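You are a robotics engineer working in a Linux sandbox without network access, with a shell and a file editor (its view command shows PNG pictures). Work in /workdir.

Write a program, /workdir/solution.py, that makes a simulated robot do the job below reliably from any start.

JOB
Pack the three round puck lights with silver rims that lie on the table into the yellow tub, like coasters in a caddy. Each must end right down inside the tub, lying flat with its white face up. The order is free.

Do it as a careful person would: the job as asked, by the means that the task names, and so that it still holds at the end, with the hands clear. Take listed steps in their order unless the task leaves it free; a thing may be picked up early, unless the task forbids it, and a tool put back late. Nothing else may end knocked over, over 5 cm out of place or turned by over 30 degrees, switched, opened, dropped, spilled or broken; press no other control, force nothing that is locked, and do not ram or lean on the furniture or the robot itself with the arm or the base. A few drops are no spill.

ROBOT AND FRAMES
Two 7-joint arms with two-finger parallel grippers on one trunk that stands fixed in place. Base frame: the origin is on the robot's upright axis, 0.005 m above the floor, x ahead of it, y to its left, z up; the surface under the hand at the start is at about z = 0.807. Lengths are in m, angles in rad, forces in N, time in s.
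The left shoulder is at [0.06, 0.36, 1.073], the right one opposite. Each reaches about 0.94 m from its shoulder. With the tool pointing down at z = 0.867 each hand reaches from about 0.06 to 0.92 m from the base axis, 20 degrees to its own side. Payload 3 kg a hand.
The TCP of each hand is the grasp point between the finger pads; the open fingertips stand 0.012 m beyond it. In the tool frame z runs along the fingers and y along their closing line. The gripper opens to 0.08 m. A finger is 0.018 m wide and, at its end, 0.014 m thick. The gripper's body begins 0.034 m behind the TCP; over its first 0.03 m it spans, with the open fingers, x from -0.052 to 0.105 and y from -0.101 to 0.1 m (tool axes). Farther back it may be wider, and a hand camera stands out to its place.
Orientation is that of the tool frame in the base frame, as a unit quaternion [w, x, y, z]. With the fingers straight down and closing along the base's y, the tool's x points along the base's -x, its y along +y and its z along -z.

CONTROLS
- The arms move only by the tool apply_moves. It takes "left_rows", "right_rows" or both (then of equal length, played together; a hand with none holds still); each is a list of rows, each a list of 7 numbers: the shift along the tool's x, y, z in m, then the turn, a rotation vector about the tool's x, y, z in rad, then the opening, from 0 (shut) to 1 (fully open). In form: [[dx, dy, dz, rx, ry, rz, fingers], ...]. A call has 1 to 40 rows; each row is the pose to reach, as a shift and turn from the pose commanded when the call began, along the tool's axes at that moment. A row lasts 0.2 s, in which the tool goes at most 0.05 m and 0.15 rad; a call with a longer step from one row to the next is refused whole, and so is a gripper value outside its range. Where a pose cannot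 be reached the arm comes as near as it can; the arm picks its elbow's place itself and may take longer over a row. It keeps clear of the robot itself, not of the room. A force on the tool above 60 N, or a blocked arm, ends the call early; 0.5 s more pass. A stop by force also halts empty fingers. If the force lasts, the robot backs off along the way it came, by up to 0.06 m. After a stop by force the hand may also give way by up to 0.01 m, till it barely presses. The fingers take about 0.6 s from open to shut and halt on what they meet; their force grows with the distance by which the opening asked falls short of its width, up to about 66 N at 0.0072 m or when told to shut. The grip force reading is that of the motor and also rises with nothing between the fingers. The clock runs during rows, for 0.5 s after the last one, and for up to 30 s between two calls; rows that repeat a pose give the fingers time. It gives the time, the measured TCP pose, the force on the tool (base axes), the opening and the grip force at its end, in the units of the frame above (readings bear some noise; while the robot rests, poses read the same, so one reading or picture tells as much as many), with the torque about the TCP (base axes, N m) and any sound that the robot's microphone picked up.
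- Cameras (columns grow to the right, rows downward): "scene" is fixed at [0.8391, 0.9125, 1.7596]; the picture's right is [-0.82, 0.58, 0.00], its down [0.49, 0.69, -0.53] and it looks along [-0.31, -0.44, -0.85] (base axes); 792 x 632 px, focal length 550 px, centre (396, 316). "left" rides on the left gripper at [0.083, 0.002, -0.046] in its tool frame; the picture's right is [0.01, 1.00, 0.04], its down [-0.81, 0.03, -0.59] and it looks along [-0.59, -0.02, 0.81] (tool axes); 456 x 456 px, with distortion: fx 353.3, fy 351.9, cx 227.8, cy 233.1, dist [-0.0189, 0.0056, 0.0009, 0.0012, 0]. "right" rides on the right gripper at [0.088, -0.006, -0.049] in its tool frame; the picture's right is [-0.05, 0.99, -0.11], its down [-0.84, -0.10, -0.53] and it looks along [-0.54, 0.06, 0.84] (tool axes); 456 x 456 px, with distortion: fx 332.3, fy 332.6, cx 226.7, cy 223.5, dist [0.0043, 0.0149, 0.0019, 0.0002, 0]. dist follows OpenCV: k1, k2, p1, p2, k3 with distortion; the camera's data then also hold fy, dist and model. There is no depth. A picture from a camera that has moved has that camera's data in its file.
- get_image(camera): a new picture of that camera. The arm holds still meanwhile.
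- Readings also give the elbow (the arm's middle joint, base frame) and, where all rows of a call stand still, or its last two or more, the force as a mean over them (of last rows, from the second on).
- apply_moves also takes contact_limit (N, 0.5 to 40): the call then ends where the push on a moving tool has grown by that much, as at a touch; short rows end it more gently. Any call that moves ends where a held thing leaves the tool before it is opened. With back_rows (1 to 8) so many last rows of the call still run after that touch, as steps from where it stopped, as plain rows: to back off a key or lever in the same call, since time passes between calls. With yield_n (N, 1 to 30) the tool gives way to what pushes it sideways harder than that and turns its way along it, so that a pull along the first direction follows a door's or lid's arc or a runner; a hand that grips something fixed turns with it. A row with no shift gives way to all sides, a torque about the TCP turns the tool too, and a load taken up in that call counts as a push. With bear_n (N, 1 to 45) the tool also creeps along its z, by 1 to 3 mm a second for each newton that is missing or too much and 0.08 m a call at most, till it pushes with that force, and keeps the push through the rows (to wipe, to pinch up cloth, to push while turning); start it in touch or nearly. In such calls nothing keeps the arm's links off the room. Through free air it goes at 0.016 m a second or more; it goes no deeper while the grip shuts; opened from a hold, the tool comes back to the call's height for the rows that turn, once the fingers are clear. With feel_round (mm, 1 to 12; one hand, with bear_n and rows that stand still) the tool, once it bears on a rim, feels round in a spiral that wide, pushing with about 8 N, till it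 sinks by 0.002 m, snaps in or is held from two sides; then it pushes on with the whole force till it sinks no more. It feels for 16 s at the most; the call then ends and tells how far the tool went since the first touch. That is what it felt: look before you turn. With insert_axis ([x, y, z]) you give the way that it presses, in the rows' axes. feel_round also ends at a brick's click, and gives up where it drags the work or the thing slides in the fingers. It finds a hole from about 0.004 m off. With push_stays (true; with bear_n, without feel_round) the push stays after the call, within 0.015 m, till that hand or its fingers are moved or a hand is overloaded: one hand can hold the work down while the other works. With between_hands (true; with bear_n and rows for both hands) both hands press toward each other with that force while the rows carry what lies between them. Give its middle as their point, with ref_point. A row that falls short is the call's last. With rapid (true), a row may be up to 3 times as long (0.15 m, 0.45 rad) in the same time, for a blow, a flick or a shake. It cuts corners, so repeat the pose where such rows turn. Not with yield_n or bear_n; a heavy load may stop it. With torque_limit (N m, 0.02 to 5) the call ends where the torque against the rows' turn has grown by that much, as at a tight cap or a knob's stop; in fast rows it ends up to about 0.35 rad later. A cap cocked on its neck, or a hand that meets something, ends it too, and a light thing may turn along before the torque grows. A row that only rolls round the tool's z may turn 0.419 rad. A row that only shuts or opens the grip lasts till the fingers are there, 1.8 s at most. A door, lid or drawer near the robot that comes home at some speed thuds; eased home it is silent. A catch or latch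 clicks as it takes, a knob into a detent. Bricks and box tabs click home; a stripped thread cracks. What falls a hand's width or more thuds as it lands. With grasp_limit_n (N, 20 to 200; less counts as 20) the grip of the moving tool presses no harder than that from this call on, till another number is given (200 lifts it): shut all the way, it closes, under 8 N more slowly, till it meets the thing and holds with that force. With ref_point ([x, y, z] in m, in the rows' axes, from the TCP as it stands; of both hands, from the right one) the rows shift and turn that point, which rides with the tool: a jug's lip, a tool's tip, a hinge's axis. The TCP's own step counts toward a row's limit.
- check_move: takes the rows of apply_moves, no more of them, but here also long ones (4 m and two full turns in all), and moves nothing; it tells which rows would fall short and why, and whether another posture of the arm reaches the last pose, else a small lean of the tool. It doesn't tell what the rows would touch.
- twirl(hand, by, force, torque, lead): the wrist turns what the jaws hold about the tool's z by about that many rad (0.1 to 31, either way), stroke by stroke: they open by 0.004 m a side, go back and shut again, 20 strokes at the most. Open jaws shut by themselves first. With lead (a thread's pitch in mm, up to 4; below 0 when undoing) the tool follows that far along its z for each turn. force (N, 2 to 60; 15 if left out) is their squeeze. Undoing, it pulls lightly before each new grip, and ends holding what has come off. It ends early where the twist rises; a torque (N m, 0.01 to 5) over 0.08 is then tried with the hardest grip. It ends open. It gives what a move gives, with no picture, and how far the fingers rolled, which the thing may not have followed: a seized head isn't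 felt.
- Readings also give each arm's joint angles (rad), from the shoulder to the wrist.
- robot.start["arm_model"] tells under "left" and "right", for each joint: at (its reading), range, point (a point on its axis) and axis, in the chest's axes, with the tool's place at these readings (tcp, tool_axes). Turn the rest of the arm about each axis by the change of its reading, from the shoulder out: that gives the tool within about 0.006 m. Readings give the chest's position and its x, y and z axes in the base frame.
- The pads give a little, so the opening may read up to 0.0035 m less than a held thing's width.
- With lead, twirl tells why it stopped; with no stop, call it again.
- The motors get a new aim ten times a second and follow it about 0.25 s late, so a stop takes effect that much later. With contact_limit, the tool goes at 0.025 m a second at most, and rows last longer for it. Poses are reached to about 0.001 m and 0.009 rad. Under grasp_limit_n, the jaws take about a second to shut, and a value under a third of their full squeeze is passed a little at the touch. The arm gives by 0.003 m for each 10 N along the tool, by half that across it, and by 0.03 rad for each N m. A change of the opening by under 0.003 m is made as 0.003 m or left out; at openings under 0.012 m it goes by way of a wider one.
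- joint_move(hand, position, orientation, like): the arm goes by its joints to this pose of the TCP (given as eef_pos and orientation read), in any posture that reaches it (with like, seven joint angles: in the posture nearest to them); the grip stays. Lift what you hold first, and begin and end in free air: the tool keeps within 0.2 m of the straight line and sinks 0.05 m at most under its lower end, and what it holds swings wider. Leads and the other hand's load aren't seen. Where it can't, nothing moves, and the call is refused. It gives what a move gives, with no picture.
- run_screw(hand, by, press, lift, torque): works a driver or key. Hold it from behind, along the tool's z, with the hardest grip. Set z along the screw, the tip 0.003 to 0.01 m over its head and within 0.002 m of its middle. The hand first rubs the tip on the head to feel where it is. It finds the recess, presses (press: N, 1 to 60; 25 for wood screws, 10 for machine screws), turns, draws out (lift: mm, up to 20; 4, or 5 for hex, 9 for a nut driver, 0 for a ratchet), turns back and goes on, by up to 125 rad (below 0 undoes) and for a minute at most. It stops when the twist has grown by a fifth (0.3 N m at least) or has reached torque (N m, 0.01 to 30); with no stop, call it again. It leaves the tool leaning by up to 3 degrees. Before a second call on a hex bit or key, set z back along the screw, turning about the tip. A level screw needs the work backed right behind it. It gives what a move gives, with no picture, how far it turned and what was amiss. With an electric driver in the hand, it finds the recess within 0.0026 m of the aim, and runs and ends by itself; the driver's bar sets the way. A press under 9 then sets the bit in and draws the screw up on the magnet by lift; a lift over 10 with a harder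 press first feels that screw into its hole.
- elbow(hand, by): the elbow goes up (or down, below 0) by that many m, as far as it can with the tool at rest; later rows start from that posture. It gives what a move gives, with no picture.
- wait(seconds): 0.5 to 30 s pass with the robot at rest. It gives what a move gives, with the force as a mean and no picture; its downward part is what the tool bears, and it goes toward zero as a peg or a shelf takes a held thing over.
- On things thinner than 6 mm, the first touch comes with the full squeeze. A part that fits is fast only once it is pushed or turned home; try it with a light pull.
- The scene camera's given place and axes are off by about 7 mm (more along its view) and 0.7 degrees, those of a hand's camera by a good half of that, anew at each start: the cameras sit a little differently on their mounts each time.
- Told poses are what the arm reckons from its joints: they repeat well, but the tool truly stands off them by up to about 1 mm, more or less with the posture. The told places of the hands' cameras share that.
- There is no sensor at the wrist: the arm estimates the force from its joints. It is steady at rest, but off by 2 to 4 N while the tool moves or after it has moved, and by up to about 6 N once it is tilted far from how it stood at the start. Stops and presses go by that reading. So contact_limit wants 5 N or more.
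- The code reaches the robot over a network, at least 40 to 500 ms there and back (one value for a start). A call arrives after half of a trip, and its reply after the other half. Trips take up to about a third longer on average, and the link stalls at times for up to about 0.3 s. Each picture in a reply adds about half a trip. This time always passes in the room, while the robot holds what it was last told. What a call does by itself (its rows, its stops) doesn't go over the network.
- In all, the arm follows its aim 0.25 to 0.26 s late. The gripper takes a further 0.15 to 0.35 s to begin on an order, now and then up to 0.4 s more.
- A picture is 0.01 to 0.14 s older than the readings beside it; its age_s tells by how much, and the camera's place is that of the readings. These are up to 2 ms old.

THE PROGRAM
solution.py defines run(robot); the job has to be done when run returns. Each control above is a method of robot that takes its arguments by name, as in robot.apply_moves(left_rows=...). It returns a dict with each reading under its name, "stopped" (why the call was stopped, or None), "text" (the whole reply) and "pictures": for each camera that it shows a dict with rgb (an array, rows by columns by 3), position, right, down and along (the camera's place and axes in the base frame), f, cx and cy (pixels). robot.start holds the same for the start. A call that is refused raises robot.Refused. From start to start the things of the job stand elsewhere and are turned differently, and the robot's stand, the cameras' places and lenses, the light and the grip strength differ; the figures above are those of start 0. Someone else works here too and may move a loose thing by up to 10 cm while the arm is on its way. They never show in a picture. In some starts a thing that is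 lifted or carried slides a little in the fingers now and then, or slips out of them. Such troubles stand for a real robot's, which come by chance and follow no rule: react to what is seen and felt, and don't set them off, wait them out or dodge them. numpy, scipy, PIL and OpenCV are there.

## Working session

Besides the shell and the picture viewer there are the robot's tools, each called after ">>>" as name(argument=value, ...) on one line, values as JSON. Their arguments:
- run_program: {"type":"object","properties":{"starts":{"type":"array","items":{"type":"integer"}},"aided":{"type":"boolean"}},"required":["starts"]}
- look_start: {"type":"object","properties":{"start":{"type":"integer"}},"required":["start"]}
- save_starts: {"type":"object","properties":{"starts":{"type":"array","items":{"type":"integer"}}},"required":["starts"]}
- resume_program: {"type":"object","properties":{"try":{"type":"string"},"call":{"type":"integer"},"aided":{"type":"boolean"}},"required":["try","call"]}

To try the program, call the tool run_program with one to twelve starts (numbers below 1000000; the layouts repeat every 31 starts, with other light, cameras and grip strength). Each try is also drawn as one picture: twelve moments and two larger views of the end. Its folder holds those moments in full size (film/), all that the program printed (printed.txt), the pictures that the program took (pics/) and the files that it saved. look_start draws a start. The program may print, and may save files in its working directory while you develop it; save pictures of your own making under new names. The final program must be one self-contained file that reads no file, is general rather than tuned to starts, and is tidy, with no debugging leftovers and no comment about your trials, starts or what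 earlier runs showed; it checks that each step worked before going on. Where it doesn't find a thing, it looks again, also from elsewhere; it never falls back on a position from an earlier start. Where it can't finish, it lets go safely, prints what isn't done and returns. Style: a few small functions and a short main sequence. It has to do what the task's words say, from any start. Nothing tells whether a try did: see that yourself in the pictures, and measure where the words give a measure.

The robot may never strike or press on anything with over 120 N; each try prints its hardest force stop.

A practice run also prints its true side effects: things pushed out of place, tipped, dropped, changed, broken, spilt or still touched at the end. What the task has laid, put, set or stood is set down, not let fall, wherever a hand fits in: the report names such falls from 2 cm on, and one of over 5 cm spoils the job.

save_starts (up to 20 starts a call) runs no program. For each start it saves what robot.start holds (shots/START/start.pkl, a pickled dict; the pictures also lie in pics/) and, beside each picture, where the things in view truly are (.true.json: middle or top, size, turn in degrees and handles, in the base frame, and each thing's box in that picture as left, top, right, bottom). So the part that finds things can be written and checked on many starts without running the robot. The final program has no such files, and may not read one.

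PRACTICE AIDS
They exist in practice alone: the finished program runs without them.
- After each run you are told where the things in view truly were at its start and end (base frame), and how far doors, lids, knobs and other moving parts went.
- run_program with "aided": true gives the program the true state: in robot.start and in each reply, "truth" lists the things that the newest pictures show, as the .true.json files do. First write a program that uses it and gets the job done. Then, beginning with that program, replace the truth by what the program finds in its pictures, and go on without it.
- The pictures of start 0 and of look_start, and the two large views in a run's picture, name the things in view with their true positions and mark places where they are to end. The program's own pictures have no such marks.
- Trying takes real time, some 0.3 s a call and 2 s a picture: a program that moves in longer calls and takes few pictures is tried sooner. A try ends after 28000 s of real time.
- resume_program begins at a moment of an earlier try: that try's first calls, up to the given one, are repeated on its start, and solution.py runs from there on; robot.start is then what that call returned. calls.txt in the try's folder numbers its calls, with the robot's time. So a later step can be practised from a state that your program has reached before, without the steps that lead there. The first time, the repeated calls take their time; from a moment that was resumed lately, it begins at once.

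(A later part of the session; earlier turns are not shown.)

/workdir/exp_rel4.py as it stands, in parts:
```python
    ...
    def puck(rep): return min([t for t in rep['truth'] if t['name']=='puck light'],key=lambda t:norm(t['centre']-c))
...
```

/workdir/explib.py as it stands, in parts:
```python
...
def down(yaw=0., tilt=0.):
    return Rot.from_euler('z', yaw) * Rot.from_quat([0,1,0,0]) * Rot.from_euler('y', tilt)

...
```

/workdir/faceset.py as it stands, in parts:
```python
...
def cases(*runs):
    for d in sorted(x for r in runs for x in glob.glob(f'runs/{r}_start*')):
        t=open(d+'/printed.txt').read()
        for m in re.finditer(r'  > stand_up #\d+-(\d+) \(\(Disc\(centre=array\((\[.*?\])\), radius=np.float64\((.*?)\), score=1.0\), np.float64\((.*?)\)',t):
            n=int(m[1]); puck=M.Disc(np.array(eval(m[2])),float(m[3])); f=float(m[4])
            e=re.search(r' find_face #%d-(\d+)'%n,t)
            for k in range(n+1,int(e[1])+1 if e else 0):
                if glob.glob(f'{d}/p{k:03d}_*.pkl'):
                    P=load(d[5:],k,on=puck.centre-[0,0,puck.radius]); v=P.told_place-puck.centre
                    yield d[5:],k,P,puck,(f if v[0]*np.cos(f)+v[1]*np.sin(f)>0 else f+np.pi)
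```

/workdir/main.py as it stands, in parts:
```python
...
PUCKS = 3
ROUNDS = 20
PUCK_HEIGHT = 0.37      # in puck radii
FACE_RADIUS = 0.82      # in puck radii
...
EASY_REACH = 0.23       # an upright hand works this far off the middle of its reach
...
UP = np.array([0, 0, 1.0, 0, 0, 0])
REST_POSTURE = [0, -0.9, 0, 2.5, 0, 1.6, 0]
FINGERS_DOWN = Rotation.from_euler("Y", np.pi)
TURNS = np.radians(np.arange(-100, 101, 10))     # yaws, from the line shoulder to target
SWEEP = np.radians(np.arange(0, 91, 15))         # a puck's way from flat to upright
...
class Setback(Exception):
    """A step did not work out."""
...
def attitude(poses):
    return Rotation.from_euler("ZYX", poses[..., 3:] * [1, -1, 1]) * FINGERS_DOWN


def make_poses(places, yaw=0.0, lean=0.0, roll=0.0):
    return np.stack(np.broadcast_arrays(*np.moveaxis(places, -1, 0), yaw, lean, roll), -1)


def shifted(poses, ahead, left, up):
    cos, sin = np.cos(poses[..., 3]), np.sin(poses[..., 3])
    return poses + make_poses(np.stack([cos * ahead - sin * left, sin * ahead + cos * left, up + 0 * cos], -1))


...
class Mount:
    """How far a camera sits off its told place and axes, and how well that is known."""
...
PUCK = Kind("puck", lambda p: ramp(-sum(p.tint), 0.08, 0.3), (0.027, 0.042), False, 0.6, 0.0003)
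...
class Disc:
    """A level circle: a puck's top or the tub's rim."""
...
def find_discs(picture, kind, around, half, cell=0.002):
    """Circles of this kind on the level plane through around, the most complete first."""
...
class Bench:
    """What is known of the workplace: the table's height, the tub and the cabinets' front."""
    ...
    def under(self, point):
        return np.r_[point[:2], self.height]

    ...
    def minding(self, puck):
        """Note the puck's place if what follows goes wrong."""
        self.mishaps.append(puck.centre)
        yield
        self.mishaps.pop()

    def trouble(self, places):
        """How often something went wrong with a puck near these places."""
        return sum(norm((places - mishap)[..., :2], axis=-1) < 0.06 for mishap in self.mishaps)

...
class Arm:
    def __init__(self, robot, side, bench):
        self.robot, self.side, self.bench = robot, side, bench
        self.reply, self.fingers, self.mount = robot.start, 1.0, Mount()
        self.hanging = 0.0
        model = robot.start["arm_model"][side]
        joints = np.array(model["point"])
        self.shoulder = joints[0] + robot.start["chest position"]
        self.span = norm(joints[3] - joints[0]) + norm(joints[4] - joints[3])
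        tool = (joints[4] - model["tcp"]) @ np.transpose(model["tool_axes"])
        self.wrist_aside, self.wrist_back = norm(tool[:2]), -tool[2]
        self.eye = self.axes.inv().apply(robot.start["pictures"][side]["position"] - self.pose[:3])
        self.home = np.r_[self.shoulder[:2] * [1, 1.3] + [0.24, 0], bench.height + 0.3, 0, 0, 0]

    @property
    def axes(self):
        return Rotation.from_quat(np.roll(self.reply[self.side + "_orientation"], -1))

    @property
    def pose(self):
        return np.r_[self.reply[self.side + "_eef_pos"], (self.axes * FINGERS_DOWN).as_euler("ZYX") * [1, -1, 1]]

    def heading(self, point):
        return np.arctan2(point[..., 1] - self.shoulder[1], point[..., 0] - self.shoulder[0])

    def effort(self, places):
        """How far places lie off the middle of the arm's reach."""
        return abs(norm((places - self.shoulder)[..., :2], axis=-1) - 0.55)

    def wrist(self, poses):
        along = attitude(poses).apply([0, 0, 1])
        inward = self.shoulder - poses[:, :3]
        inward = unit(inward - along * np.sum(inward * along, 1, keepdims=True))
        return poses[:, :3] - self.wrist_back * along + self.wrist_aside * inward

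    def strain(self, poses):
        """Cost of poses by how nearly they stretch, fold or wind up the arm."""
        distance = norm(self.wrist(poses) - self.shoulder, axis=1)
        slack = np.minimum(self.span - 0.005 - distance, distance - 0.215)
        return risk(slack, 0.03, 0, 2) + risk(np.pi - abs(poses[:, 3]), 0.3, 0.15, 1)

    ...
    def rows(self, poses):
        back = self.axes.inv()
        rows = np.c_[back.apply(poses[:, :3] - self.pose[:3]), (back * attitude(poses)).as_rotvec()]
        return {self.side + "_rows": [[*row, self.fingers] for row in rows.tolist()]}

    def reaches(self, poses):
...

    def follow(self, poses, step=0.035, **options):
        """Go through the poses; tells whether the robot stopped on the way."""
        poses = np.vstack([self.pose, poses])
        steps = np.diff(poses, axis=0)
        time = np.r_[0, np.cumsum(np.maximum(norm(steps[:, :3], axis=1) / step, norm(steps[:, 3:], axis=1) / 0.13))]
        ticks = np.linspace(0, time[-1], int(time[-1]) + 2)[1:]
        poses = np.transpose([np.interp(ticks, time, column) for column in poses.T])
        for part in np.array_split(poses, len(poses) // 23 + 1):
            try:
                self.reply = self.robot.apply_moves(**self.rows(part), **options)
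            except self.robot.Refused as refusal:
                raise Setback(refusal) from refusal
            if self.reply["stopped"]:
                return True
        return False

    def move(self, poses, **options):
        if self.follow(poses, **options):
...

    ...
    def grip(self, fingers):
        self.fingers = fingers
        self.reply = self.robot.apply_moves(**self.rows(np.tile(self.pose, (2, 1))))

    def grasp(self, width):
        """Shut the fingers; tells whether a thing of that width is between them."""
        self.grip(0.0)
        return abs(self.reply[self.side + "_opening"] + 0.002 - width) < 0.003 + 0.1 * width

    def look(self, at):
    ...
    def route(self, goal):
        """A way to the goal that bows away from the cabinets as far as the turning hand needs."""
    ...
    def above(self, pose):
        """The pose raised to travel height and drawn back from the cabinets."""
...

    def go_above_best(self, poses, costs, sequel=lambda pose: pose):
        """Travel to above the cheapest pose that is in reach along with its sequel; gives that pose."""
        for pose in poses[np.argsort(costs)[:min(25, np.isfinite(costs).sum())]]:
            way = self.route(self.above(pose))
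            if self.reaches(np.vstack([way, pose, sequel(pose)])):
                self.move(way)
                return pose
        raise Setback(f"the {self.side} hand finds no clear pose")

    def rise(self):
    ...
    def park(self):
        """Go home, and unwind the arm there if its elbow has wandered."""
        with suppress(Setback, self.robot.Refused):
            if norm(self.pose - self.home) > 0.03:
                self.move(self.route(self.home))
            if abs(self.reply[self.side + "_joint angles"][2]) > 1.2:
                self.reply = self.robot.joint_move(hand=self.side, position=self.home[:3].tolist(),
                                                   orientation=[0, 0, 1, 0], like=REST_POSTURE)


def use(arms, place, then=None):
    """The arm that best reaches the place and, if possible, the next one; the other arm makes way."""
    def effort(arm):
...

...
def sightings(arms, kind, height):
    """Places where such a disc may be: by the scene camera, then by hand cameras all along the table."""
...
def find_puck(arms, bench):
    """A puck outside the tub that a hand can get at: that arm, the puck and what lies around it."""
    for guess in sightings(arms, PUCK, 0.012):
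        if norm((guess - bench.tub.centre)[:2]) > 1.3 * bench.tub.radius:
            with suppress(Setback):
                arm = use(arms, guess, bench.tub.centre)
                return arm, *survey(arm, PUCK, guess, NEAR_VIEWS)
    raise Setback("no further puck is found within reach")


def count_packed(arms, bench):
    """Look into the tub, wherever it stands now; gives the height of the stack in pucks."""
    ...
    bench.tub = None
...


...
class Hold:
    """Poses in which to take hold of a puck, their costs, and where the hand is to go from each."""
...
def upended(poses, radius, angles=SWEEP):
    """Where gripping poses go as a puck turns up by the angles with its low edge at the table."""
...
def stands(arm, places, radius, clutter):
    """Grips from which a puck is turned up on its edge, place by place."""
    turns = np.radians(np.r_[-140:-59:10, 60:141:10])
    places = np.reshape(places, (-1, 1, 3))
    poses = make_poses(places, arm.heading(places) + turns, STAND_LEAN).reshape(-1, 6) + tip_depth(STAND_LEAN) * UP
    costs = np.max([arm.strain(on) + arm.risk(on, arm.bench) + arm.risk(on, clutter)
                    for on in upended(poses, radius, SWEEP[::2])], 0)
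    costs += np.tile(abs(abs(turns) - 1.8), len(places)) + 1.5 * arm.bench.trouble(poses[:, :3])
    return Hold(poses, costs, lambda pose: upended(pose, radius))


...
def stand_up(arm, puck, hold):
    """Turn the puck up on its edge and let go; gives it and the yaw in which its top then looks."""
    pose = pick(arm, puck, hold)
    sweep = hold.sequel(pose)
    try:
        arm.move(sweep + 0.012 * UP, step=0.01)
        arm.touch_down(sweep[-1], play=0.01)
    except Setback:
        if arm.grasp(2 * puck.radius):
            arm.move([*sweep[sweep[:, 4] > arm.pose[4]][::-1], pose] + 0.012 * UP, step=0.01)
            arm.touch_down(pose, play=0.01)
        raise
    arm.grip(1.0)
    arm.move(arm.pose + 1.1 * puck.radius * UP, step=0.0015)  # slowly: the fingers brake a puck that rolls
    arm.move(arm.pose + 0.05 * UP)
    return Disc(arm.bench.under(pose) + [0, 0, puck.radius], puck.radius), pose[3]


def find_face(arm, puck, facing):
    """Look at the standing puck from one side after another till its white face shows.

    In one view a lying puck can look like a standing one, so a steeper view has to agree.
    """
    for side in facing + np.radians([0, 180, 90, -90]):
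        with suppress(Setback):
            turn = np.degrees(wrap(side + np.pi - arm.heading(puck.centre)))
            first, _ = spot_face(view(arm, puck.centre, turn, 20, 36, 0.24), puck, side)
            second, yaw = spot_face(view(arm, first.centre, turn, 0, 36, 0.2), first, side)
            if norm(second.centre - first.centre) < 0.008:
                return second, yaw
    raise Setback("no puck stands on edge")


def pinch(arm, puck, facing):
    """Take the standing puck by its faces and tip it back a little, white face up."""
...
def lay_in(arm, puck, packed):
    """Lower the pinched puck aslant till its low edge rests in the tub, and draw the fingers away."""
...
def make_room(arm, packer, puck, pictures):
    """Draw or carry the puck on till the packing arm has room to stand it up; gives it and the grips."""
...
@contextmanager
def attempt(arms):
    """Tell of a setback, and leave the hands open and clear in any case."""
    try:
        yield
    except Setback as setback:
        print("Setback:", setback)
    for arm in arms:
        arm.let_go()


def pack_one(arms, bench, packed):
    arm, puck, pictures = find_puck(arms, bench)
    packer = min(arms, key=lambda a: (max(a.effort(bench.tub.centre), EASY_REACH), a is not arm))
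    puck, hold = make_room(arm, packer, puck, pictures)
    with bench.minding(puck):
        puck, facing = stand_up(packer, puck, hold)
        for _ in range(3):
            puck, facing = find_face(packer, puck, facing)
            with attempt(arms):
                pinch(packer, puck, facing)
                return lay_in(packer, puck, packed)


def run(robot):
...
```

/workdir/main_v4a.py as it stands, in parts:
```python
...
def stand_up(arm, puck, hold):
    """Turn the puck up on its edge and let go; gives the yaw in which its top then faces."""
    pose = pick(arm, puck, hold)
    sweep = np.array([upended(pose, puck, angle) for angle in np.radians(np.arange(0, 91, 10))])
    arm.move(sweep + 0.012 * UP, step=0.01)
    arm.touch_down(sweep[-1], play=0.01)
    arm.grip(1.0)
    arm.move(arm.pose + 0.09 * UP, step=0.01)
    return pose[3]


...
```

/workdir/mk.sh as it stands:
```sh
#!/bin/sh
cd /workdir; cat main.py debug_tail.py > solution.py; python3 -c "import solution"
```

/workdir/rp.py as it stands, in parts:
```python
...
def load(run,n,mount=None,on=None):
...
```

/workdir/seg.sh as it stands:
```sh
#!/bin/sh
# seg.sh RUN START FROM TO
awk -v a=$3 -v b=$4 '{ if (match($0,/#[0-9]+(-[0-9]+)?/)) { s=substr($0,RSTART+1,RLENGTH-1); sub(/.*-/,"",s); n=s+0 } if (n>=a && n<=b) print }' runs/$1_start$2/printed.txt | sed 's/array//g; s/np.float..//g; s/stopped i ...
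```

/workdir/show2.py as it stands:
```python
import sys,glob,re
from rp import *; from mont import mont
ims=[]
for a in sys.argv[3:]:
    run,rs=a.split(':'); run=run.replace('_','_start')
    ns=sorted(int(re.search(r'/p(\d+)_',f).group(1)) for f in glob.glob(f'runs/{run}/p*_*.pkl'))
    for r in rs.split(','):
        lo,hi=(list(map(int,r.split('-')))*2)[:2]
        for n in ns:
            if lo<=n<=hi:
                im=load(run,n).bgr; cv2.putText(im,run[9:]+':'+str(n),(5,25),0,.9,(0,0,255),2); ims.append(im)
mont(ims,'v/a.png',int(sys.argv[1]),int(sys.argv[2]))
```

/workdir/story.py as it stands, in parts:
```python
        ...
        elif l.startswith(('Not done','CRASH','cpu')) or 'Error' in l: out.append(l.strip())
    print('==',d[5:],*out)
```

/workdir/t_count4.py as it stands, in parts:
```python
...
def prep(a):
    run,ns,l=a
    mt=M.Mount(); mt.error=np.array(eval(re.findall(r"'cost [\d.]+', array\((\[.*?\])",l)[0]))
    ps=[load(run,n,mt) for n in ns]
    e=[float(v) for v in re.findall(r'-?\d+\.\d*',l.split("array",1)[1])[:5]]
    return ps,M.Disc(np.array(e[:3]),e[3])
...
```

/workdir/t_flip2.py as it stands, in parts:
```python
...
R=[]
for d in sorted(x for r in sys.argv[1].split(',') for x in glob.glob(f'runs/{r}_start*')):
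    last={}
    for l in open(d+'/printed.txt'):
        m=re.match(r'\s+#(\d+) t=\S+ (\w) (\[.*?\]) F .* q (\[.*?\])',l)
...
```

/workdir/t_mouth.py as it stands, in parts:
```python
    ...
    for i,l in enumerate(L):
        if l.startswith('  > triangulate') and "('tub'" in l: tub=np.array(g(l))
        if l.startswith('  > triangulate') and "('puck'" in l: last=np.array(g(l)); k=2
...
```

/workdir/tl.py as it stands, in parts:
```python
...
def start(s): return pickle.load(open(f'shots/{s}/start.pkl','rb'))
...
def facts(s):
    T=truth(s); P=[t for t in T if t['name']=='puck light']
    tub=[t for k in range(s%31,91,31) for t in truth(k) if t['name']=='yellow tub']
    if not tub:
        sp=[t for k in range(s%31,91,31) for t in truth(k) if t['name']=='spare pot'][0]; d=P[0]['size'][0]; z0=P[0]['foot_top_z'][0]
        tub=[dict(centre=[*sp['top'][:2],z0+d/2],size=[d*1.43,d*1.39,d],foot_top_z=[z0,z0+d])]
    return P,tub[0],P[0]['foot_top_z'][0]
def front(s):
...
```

```bash
cd /workdir && for a in "0 139 146" "6 205 212" "6 319 326" "8 236 241"; do echo "--- $a"; W=200 ./seg.sh 027 $a 's/ F \[[^]]*\]//' | grep -v check; done; python3 show2.py 4 400 027_0:146 027_6:212,326 027_8:241
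```

```text
--- 0 139 146
 #140 t=198.7 l [0.382, 0.547, 1.148] op 0.0799 q [1.721, 0.805, -2.457, 2.41, 0.478, 1.429, -0.445] 
 > free_places #138-141 (305, 134, ([0.4599, 0.48 , 0.8066]), (0.29180844199720507)) | P[0.666,0.175,0.813] P[0.391,0.322,0.817] P[0.613,0.918,0.813] T[0.391,0.324,0.841]
 #143 t=203.9 l [0.5723, 0.9169, 0.9223] op 0.0799 q [1.674, -0.88, -2.4, 1.491, -0.082, 0.742, -1.19] 
 > spot #144-144 ('puck', ([0.6136, 0.9185, 0.8164]), 0.0338, 0.87) | P[0.666,0.175,0.813] P[0.391,0.322,0.817] P[0.613,0.918,0.813]
 #145 t=208.0 l [0.6122, 0.9194, 0.8571] op 0.0799 q [1.798, -1.066, -2.449, 1.316, -0.148, 0.709, -1.166] 
 ! spot #146-146 no puck is seen near [0.61 0.92 0.82] | P[0.666,0.175,0.813] P[0.391,0.322,0.817] P[0.613,0.918,0.813]
 ! pick #141-146 no puck is seen near [0.61 0.92 0.82] | P[0.666,0.175,0.813] P[0.391,0.322,0.817] P[0.613,0.918,0.813]
 ! pass_on #138-146 no puck is seen near [0.61 0.92 0.82] | P[0.666,0.175,0.813] P[0.391,0.322,0.817] P[0.613,0.918,0.813]
Setback: no puck is seen near [0.61 0.92 0.82]
--- 6 205 212
 #205 t=249.6 l [0.3765, 0.6213, 1.0893] op 0.0801 q [-0.209, -0.482, -0.435, 2.466, -0.223, 1.126, 0.817] 
 stands left left [1.9 1.3 2.9 inf inf inf inf inf inf inf inf inf inf inf inf inf inf inf]
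 #208 t=253.4 l [0.388, 0.6607, 1.0134] op 0.0801 q [0.141, -0.483, -0.942, 2.588, -0.323, 0.726, -0.63] 
 #209 t=256.5 l [0.3995, 0.7009, 0.9365] op 0.0801 q [0.934, -0.777, -1.737, 2.185, -0.442, 1.175, -1.977] 
 > spot #210-210 ('puck', ([0.4002, 0.7001, 0.8335]), 0.0338, 0.76) | P[0.466,0.259,0.828] P[0.4,0.7,0.828] P[0.427,0.769,0.855]/90 T[0.518,0.505,0.855]
 #211 t=260.0 l [0.4002, 0.7001, 0.8719] op 0.0801 q [1.035, -0.841, -1.892, 2.203, -0.534, 1.059, -1.963] 
 ! spot #212-212 no puck is seen near [0.4 0.7 0.83] | P[0.466,0.259,0.828] P[0.4,0.7,0.828] P[0.427,0.769,0.855]/90 T[0.518,0.505,0.855]
 ! pick #206-212 no puck is seen near [0.4 0.7 0.83] | P[0.466,0.259,0.828] P[0.4,0.7,0.828] P[0.427,0.769,0.855]/90 T[0.518,0.505,0.855]
 ! stand_up #206-212 no puck is seen near [0.4 0.7 0.83] | P[0.466,0.259,0.828] P[0.4,0.7,0.828] P[0.427,0.769,0.855]/90 T[0.518,0.505,0.855]
Setback: no puck is seen near [0.4 0.7 0.83]
--- 6 319 326
 #319 t=415.1 l [0.3752, 0.6224, 1.0889] op 0.0801 q [-0.454, -0.443, -0.22, 2.466, -0.105, 1.117, 0.712] 
 stands left left [3.5 2.8 4.6 inf inf inf inf inf inf inf inf inf inf inf inf inf inf inf]
 #322 t=418.9 l [0.3879, 0.661, 1.013] op 0.0801 q [-0.162, -0.363, -0.632, 2.601, -0.065, 0.686, -0.817] 
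 #323 t=421.9 l [0.3992, 0.7006, 0.936] op 0.0801 q [0.164, 0.38, -1.112, 2.161, 0.646, 1.286, -2.803] 
 > spot #324-324 ('puck', ([0.4002, 0.6994, 0.8328]), 0.034, 0.72) | P[0.516,0.514,0.832] P[0.4,0.7,0.828] P[0.427,0.769,0.855]/90 T[0.517,0.509,0.855]
 #325 t=425.5 l [0.4004, 0.7003, 0.8717] op 0.0801 q [0.068, 0.524, -0.993, 2.173, 0.791, 1.211, -2.916] 
 ! spot #326-326 no puck is seen near [0.4 0.7 0.83] | P[0.516,0.514,0.832] P[0.4,0.7,0.828] P[0.427,0.769,0.855]/90 T[0.517,0.509,0.855]
 ! pick #320-326 no puck is seen near [0.4 0.7 0.83] | P[0.516,0.514,0.832] P[0.4,0.7,0.828] P[0.427,0.769,0.855]/90 T[0.517,0.509,0.855]
 ! stand_up #320-326 no puck is seen near [0.4 0.7 0.83] | P[0.516,0.514,0.832] P[0.4,0.7,0.828] P[0.427,0.769,0.855]/90 T[0.517,0.509,0.855]
Setback: no puck is seen near [0.4 0.7 0.83]
--- 8 236 241
 #238 t=369.9 l [0.5708, 0.6208, 0.9681] op 0.0797 q [-0.037, 0.283, -0.34, 2.0, -0.398, 1.04, 2.072] 
 > spot #239-239 ('puck', ([0.5807, 0.6209, 0.8662]), 0.0344, 0.73) | P[0.586,-0.018,0.86] P[0.447,0.406,0.864] P[0.581,0.621,0.86] T[0.445,0.409,0.889]
 #240 t=374.1 l [0.5808, 0.62, 0.9045] op 0.0797 q [0.044, 0.426, -0.428, 1.998, -0.333, 0.911, 2.073] 
 ! spot #241-241 no puck is seen near [0.58 0.62 0.87] | P[0.586,-0.018,0.86] P[0.447,0.406,0.864] P[0.51,0.668,0.86] T[0.445,0.409,0.889]
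 ! pick #236-241 no puck is seen near [0.58 0.62 0.87] | P[0.586,-0.018,0.86] P[0.447,0.406,0.864] P[0.51,0.668,0.86] T[0.445,0.409,0.889]
 ! stand_up #236-241 no puck is seen near [0.58 0.62 0.87] | P[0.586,-0.018,0.86] P[0.447,0.406,0.864] P[0.51,0.668,0.86] T[0.445,0.409,0.889]
Setback: no puck is seen near [0.58 0.62 0.87]
```

View /workdir/v/a.png

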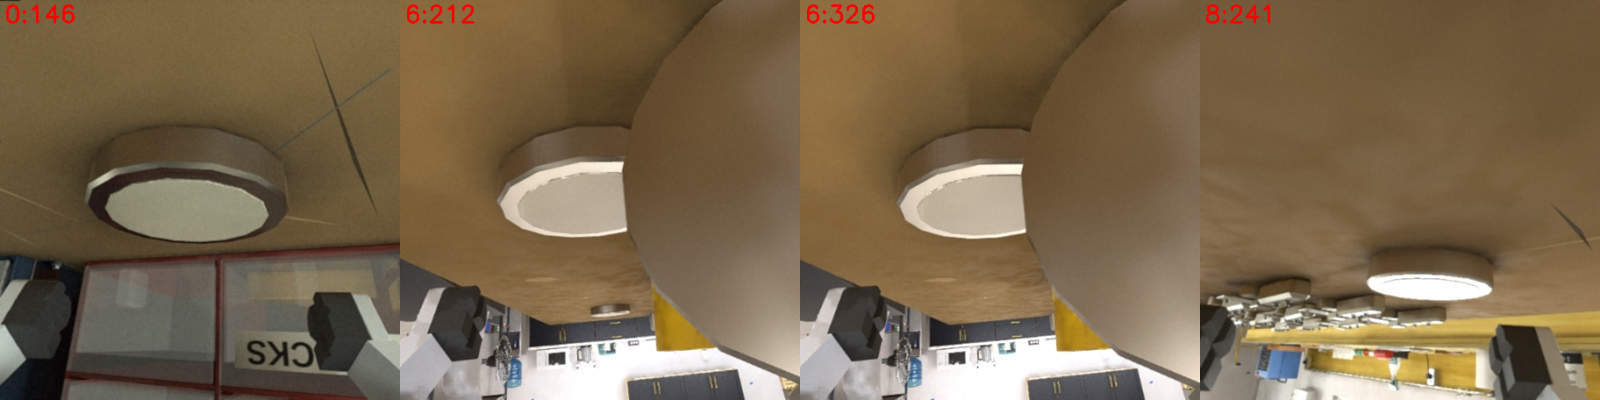

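```bash
cd /workdir && cat > t_still.py <<'E'
import re,glob,sys
from rp import *
from dataclasses import replace
K=replace(M.PUCK,radii=(0.023,0.042))
out=[]
for d in sorted(x for r in ('024','026','027') for x in glob.glob(f'runs/{r}_start*')):
    L=open(d+'/printed.txt').read().split('\n')
    for i,l in enumerate(L):
        m=re.match(r"  [>!] pick #(\d+)-(\d+)",l)
        if not m: continue
        tri=[x for x in L[:i] if x.startswith('  > triangulate')][-1]; c=np.array(eval(re.search(r'array\((\[.*?\])',tri)[1]))
        mt=M.Mount(); mt.error=np.array(eval(re.findall(r"'cost [\d.]+', array\((\[.*?\])",tri)[0]))
        for k in range(int(m[1])+1,int(m[2])+1):
            if glob.glob(f'{d}/p{k:03d}_*.pkl'):
                P=load(d[5:],k,mt,on=c-[0,0,.012]); T=[x for x in P.info['truth'] or [] if x['name']=='puck light']
                there=any(np.linalg.norm(x['centre'][:2]-c[:2])<.006 for x in T)
                s=[max([0]+[e.score for e in M.find_discs(P,kk,c,0.068) if np.linalg.norm(e.centre-c)<.008]) for kk in (M.PUCK,K)]
                out.append((there,*np.round(s,2),d[9:],k))
print(len(out)); print([tuple(map(str,o[1:])) for o in sorted(out) if o[0]][:10]); print([tuple(map(str,o[1:])) for o in sorted(out) if not o[0]])
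E
python3 t_still.py; python3 - <<'E'
import tl,numpy as np
o=[]
for s in range(31):
    n,f,H=tl.front(s)
    if n is None: continue
    t=np.array([-n[1],n[0],0])
    o.append('%d:%.0f %.2f/%.2f'%(s,np.degrees(np.arctan2(n[1],n[0])),min(f-np.dot([.3,y*.47,0],n) for y in (1,-1)),min(f-np.dot([.23,y*.606,0],n) for y in (1,-1))))
print(o)
E
```

```text
182
[('0', '0', 'start0', '146'), ('0.56', '0.56', 'start6', '212'), ('0.56', '0.56', 'start6', '326'), ('0.67', '0.67', 'start1', '447'), ('0.69', '0.69', 'start0', '59'), ('0.69', '0.69', 'start2', '180'), ('0.69', '0.69', 'start7', '102'), ('0.73', '0.73', 'start6', '324'), ('0.73', '0.73', 'start8', '239'), ('0.75', '0.75', 'start19', '144')]
[('0', '0', 'start1', '245'), ('0', '0', 'start16', '104'), ('0', '0', 'start19', '58'), ('0', '0', 'start2', '134'), ('0', '0', 'start3', '61'), ('0', '0', 'start6', '58'), ('0', '0', 'start7', '59'), ('0', '0', 'start8', '241'), ('0.81', '0.81', 'start16', '463'), ('0.92', '0.92', 'start16', '377'), ('0.98', '0.98', 'start16', '614'), ('0.99', '0.99', 'start16', '307'), ('1.0', '1.0', 'start16', '268'), ('1.0', '1.0', 'start16', '270'), ('1.0', '1.0', 'start16', '305'), ('1.0', '1.0', 'start16', '375'), ('1.0', '1.0', 'start16', '461'), ('1.0', '1.0', 'start16', '612')]
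['0:6 0.40/0.46', '1:-38 0.20/0.17', '2:-1 0.48/0.55', '3:-42 0.18/0.14', '5:-1 0.48/0.54', '6:6 0.44/0.49', '7:-46 0.21/0.16', '8:-3 0.39/0.46', '9:-52 0.15/0.09', '10:-6 0.45/0.51', '11:-38 0.24/0.21', '13:-46 0.26/0.22', '14:4 0.42/0.48', '15:-5 0.39/0.45', '16:-2 0.44/0.51', '17:-41 0.24/0.20', '18:2 0.46/0.53', '19:1 0.43/0.50', '20:-7 0.41/0.46', '21:-52 0.24/0.17', '22:-41 0.22/0.18', '23:5 0.38/0.44', '24:-41 0.19/0.15', '25:-48 0.19/0.14', '26:-40 0.21/0.17', '27:-39 0.22/0.19', '28:3 0.46/0.53', '29:-4 0.43/0.49', '30:-2 0.42/0.49']
```

```bash
cd /workdir && python3 - <<'E'
s=open('main.py').read()
def rep(a,b):
    global s
    assert s.count(a)==1,(s.count(a),a)
    s=s.replace(a,b)
rep('''REST_POSTURE = [0, -0.9, 0, 2.5, 0, 1.6, 0]
''','''REST_YAW = np.radians(50)  # an idle arm points this far outward
REST_POSTURE = [-REST_YAW, -0.9, 0, 2.6, 0, 1.4, 0]
''')
rep('''        self.hanging = 0.0
        model''','''        self.held = self.hanging = 0.0  # width of the held thing, and how far it hangs down
        model''')
rep('''        self.home = np.r_[self.shoulder[:2] * [1, 1.3] + [0.24, 0], bench.height + 0.3, 0, 0, 0]
''','''        self.home = shifted(make_poses(bench.under(self.shoulder), np.sign(self.shoulder[1]) * REST_YAW), 0.28, 0, 0.3)
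''')
rep('''    def heading(self, point):''','''    @property
    def wound_up(self):
        """Whether the shoulder has swung round, so that its stops may force the elbow down."""
        return abs(self.reply[self.side + "_joint angles"][2]) > np.pi / 2

    def heading(self, point):''')
rep('''        """Cost of poses by how nearly they stretch, fold or wind up the arm."""
        distance = norm(self.wrist(poses) - self.shoulder, axis=1)
        slack = np.minimum(self.span - 0.005 - distance, distance - 0.215)
''','''        """Cost of poses by how nearly they stretch, fold or twist the arm, or meet the other shoulder."""
        own, other = (norm(self.wrist(poses) - self.shoulder * [1, side, 1], axis=1) for side in (1, -1))
        slack = np.min([self.span - 0.005 - own, own - 0.215, other - 0.26], 0)
''')
rep('''    def follow(self, poses, step=0.035, **options):''','''    def call(self, control, **arguments):
        """Use one of the robot's controls; tells why it stopped early, if it did."""
        try:
            self.reply = control(**arguments)
        except self.robot.Refused as refusal:
            raise Setback(refusal) from refusal
        if self.reply[self.side + "_opening"] < self.held / 2 - 0.001:
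            self.held = 0.0
            raise Setback("the puck slipped out of the fingers")
        return self.reply["stopped"]

    def follow(self, poses, step=0.035, **options):''')
rep('''        for part in np.array_split(poses, len(poses) // 23 + 1):
            try:
                self.reply = self.robot.apply_moves(**self.rows(part), **options)
            except self.robot.Refused as refusal:
                raise Setback(refusal) from refusal
            if self.reply["stopped"]:
                return True
        return False
''','''        parts = np.array_split(poses, len(poses) // 23 + 1)
        return any(self.call(self.robot.apply_moves, **self.rows(part), **options) for part in parts)
''')
rep('''        self.fingers = fingers
        self.reply = self.robot.apply_moves(**self.rows(np.tile(self.pose, (2, 1))))
''','''        self.fingers, self.held = fingers, 0.0
        self.call(self.robot.apply_moves, **self.rows(np.tile(self.pose, (2, 1))))
''')
rep('''        return abs(self.reply[self.side + "_opening"] + 0.002 - width) < 0.003 + 0.1 * width
''','''        if abs(self.reply[self.side + "_opening"] + 0.002 - width) < 0.003 + 0.1 * width:
            self.held = width
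        return self.held > 0
''')
rep('''    def go_above_best(self, poses, costs, sequel=lambda pose: pose):
        """Travel to above the cheapest pose that is in reach along with its sequel; gives that pose."""
        for pose in poses[np.argsort(costs)[:min(25, np.isfinite(costs).sum())]]:
            way = self.route(self.above(pose))
            if self.reaches(np.vstack([way, pose, sequel(pose)])):
                self.move(way)
                return pose
        raise Setback(f"the {self.side} hand finds no clear pose")
''','''    def raise_elbow(self):
        """An elbow that stands off to the side would wind up the shoulder on a long way."""
        if abs(np.sin(self.reply[self.side + "_joint angles"][1:3]).prod()) > 0.2:
            self.call(self.robot.elbow, hand=self.side, by=0.3)

    def go_above_first(self, poses, sequel):
        """Travel to above the first pose that is in reach along with its sequel; gives it or None."""
        self.raise_elbow()
        for pose in poses:
            way = self.route(self.above(pose))
            if self.reaches(np.vstack([way, pose, sequel(pose)])):
                self.move(way)
                return pose

    def go_above_best(self, poses, costs, sequel=lambda pose: pose):
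        """Travel to above a cheap pose and give it. An empty arm in a bad posture sets out anew from home."""
        poses = poses[np.argsort(costs)[:min(25, np.isfinite(costs).sum())]]
        pose = self.go_above_first(poses if self.held else poses[:4], sequel)
        if len(poses) and not self.held and (pose is None or self.wound_up):
            self.park()
            pose = self.go_above_first(poses, sequel)
        if pose is None:
            raise Setback(f"the {self.side} hand finds no clear pose")
        return pose
''')
rep('''        """Go home, and unwind the arm there if its elbow has wandered."""
        with suppress(Setback, self.robot.Refused):
            if norm(self.pose - self.home) > 0.03:
                self.move(self.route(self.home))
            if abs(self.reply[self.side + "_joint angles"][2]) > 1.2:
                self.reply = self.robot.joint_move(hand=self.side, position=self.home[:3].tolist(),
                                                   orientation=[0, 0, 1, 0], like=REST_POSTURE)
''','''        """Go home, and unwind the arm there."""
        if norm(self.pose - self.home) > 0.03:
            with suppress(Setback):
                self.raise_elbow()
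                self.move(self.route(self.home))
        if self.wound_up:
            self.call(self.robot.joint_move, hand=self.side, position=self.home[:3].tolist(),
                      orientation=np.roll(attitude(self.home).as_quat(), 1).tolist(), like=REST_POSTURE)
''')
rep('''    return Hold(poses, costs, lambda pose: upended(pose, radius))
''','''    return Hold(poses, costs, lambda pose: np.r_[upended(pose, radius), upended(pose, radius)[:1:-1] + 0.09 * UP])
''')
rep('''    sweep = hold.sequel(pose)
''','''    sweep, retreat = np.split(hold.sequel(pose), [len(SWEEP)])
''')
rep('''    arm.move(arm.pose + 0.05 * UP)
''','''    arm.move(retreat)
''')
rep('''                return lay_in(packer, puck, packed)
''','''                return lay_in(packer, puck, packed)
            puck.centre[:2] = packer.pose[:2]
''')
open('main.py','w').write(s)
E
grep -n "park()" main.py
```

```text
532:            self.park()
567:    other.park()
601:        arm.park()
899:            arm.park()
941:        arm.park()
```

```bash
cd /workdir && python3 - <<'E'
s=open('main.py').read()
def rep(a,b):
    global s
    assert s.count(a)==1,(s.count(a),a)
    s=s.replace(a,b)
rep("self.held / 2 - 0.001","self.held / 2")
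rep('''        if self.wound_up:
            self.call(self.robot.joint_move, hand=self.side, position=self.home[:3].tolist(),
                      orientation=np.roll(attitude(self.home).as_quat(), 1).tolist(), like=REST_POSTURE)
''','''        if self.wound_up:
            with suppress(Setback):
                self.call(self.robot.joint_move, hand=self.side, position=self.home[:3].tolist(),
                          orientation=np.roll(attitude(self.home).as_quat(), 1).tolist(), like=REST_POSTURE)
''')
rep('''    """A puck outside the tub that a hand can get at: that arm, the puck and what lies around it."""
    for guess in sightings(arms, PUCK, 0.012):
        if norm((guess - bench.tub.centre)[:2]) > 1.3 * bench.tub.radius:
''','''    """A puck that lies outside the tub, with the arm to take it and pictures of it; or None."""
    for guess in sightings(arms, PUCK, 0.012):
        if norm((guess - bench.tub.centre)[:2]) > 1.3 * bench.tub.radius and bench.trouble(guess) < TRIES:
''')
rep('''    raise Setback("no further puck is found within reach")
''','')
rep("ROUNDS = 20\n","ROUNDS = 24\nTRIES = 6               # with a puck at one place\n")
rep('''    """Turn the puck up on its edge and let go; gives it and the yaw in which its top then looks."""''',
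'''    """Turn the puck up on its edge and let go; gives the yaw in which its top then looks."""''')
rep('''    return Disc(arm.bench.under(pose) + [0, 0, puck.radius], puck.radius), pose[3]
''','''    return pose[3]
''')
rep('''        self.mishaps.append(puck.centre)''','''        self.mishaps.append(puck)''')
rep('''norm((places - mishap)[..., :2], axis=-1) < 0.06 for mishap in self.mishaps)''','''norm((places - puck.centre)[..., :2], axis=-1) < 0.06 for puck in self.mishaps)''')
rep('''    """
    for side in facing + np.radians([0, 180, 90, -90]):''','''    """
    puck = Disc(arm.bench.under(puck.centre) + [0, 0, puck.radius], puck.radius)
    for side in facing + np.radians([0, 180, 90, -90]):''')
i=s.index("def pack_one")
s=s[:i]+'''def pack_standing(arm, puck, facing, packed):
    """Bring a puck that stands on edge into the tub; after a setback, look for it below the hand."""
    for _ in range(3):
        puck, facing = find_face(arm, puck, facing)
        with attempt(arm):
            pinch(arm, puck, facing)
            lay_in(arm, puck, packed)
            return
        puck = Disc(arm.pose[:3], puck.radius)
    raise Setback("a standing puck does not get into the tub")


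def pack_one(arms, bench, packed):
    """Pack a lying puck, or else one that stands where a step went wrong; tells whether there was any."""
    if found := find_puck(arms, bench):
        arm, puck, pictures = found
        packer = min(arms, key=lambda a: (max(a.effort(bench.tub.centre), EASY_REACH), a is not arm))
        puck, hold = make_room(arm, packer, puck, pictures)
        with bench.minding(puck):
            pack_standing(packer, puck, stand_up(packer, puck, hold), packed)
    elif found := bench.mishaps and bench.mishaps.pop():
        arm = use(arms, found.centre, bench.tub.centre)
        pack_standing(arm, found, arm.heading(found.centre) + np.pi, packed)
    return bool(found)


def run(robot):
    bench = Bench((robot.start["left_eef_pos"][2] + robot.start["right_eef_pos"][2]) / 2 - 0.3)
    arms = [Arm(robot, side, bench) for side in ("left", "right")]
    packed = 0
    for _ in range(ROUNDS):
        with attempt(*arms):
            packed = round(count_packed(arms, bench))
            if packed >= PUCKS or not pack_one(arms, bench, packed):
                break
    for arm in arms:
        arm.park()
    if packed != PUCKS:
        print(f"Not done: {packed} of {PUCKS} puck lights are seen to lie flat in the tub.")
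'''
rep("def attempt(arms):","def attempt(*arms):")
open('main.py','w').write(s)
E
./mk.sh; sed -i "s/print('==',d\[5:\],\*out)/print(' '.join(['==',d[5:],*out]).replace('<the held thing left the tool; the commanded pose>','SLIP').replace('<the puck slipped out of the fingers>','SLIP'))/" story.py
```

```text
(no output)
```

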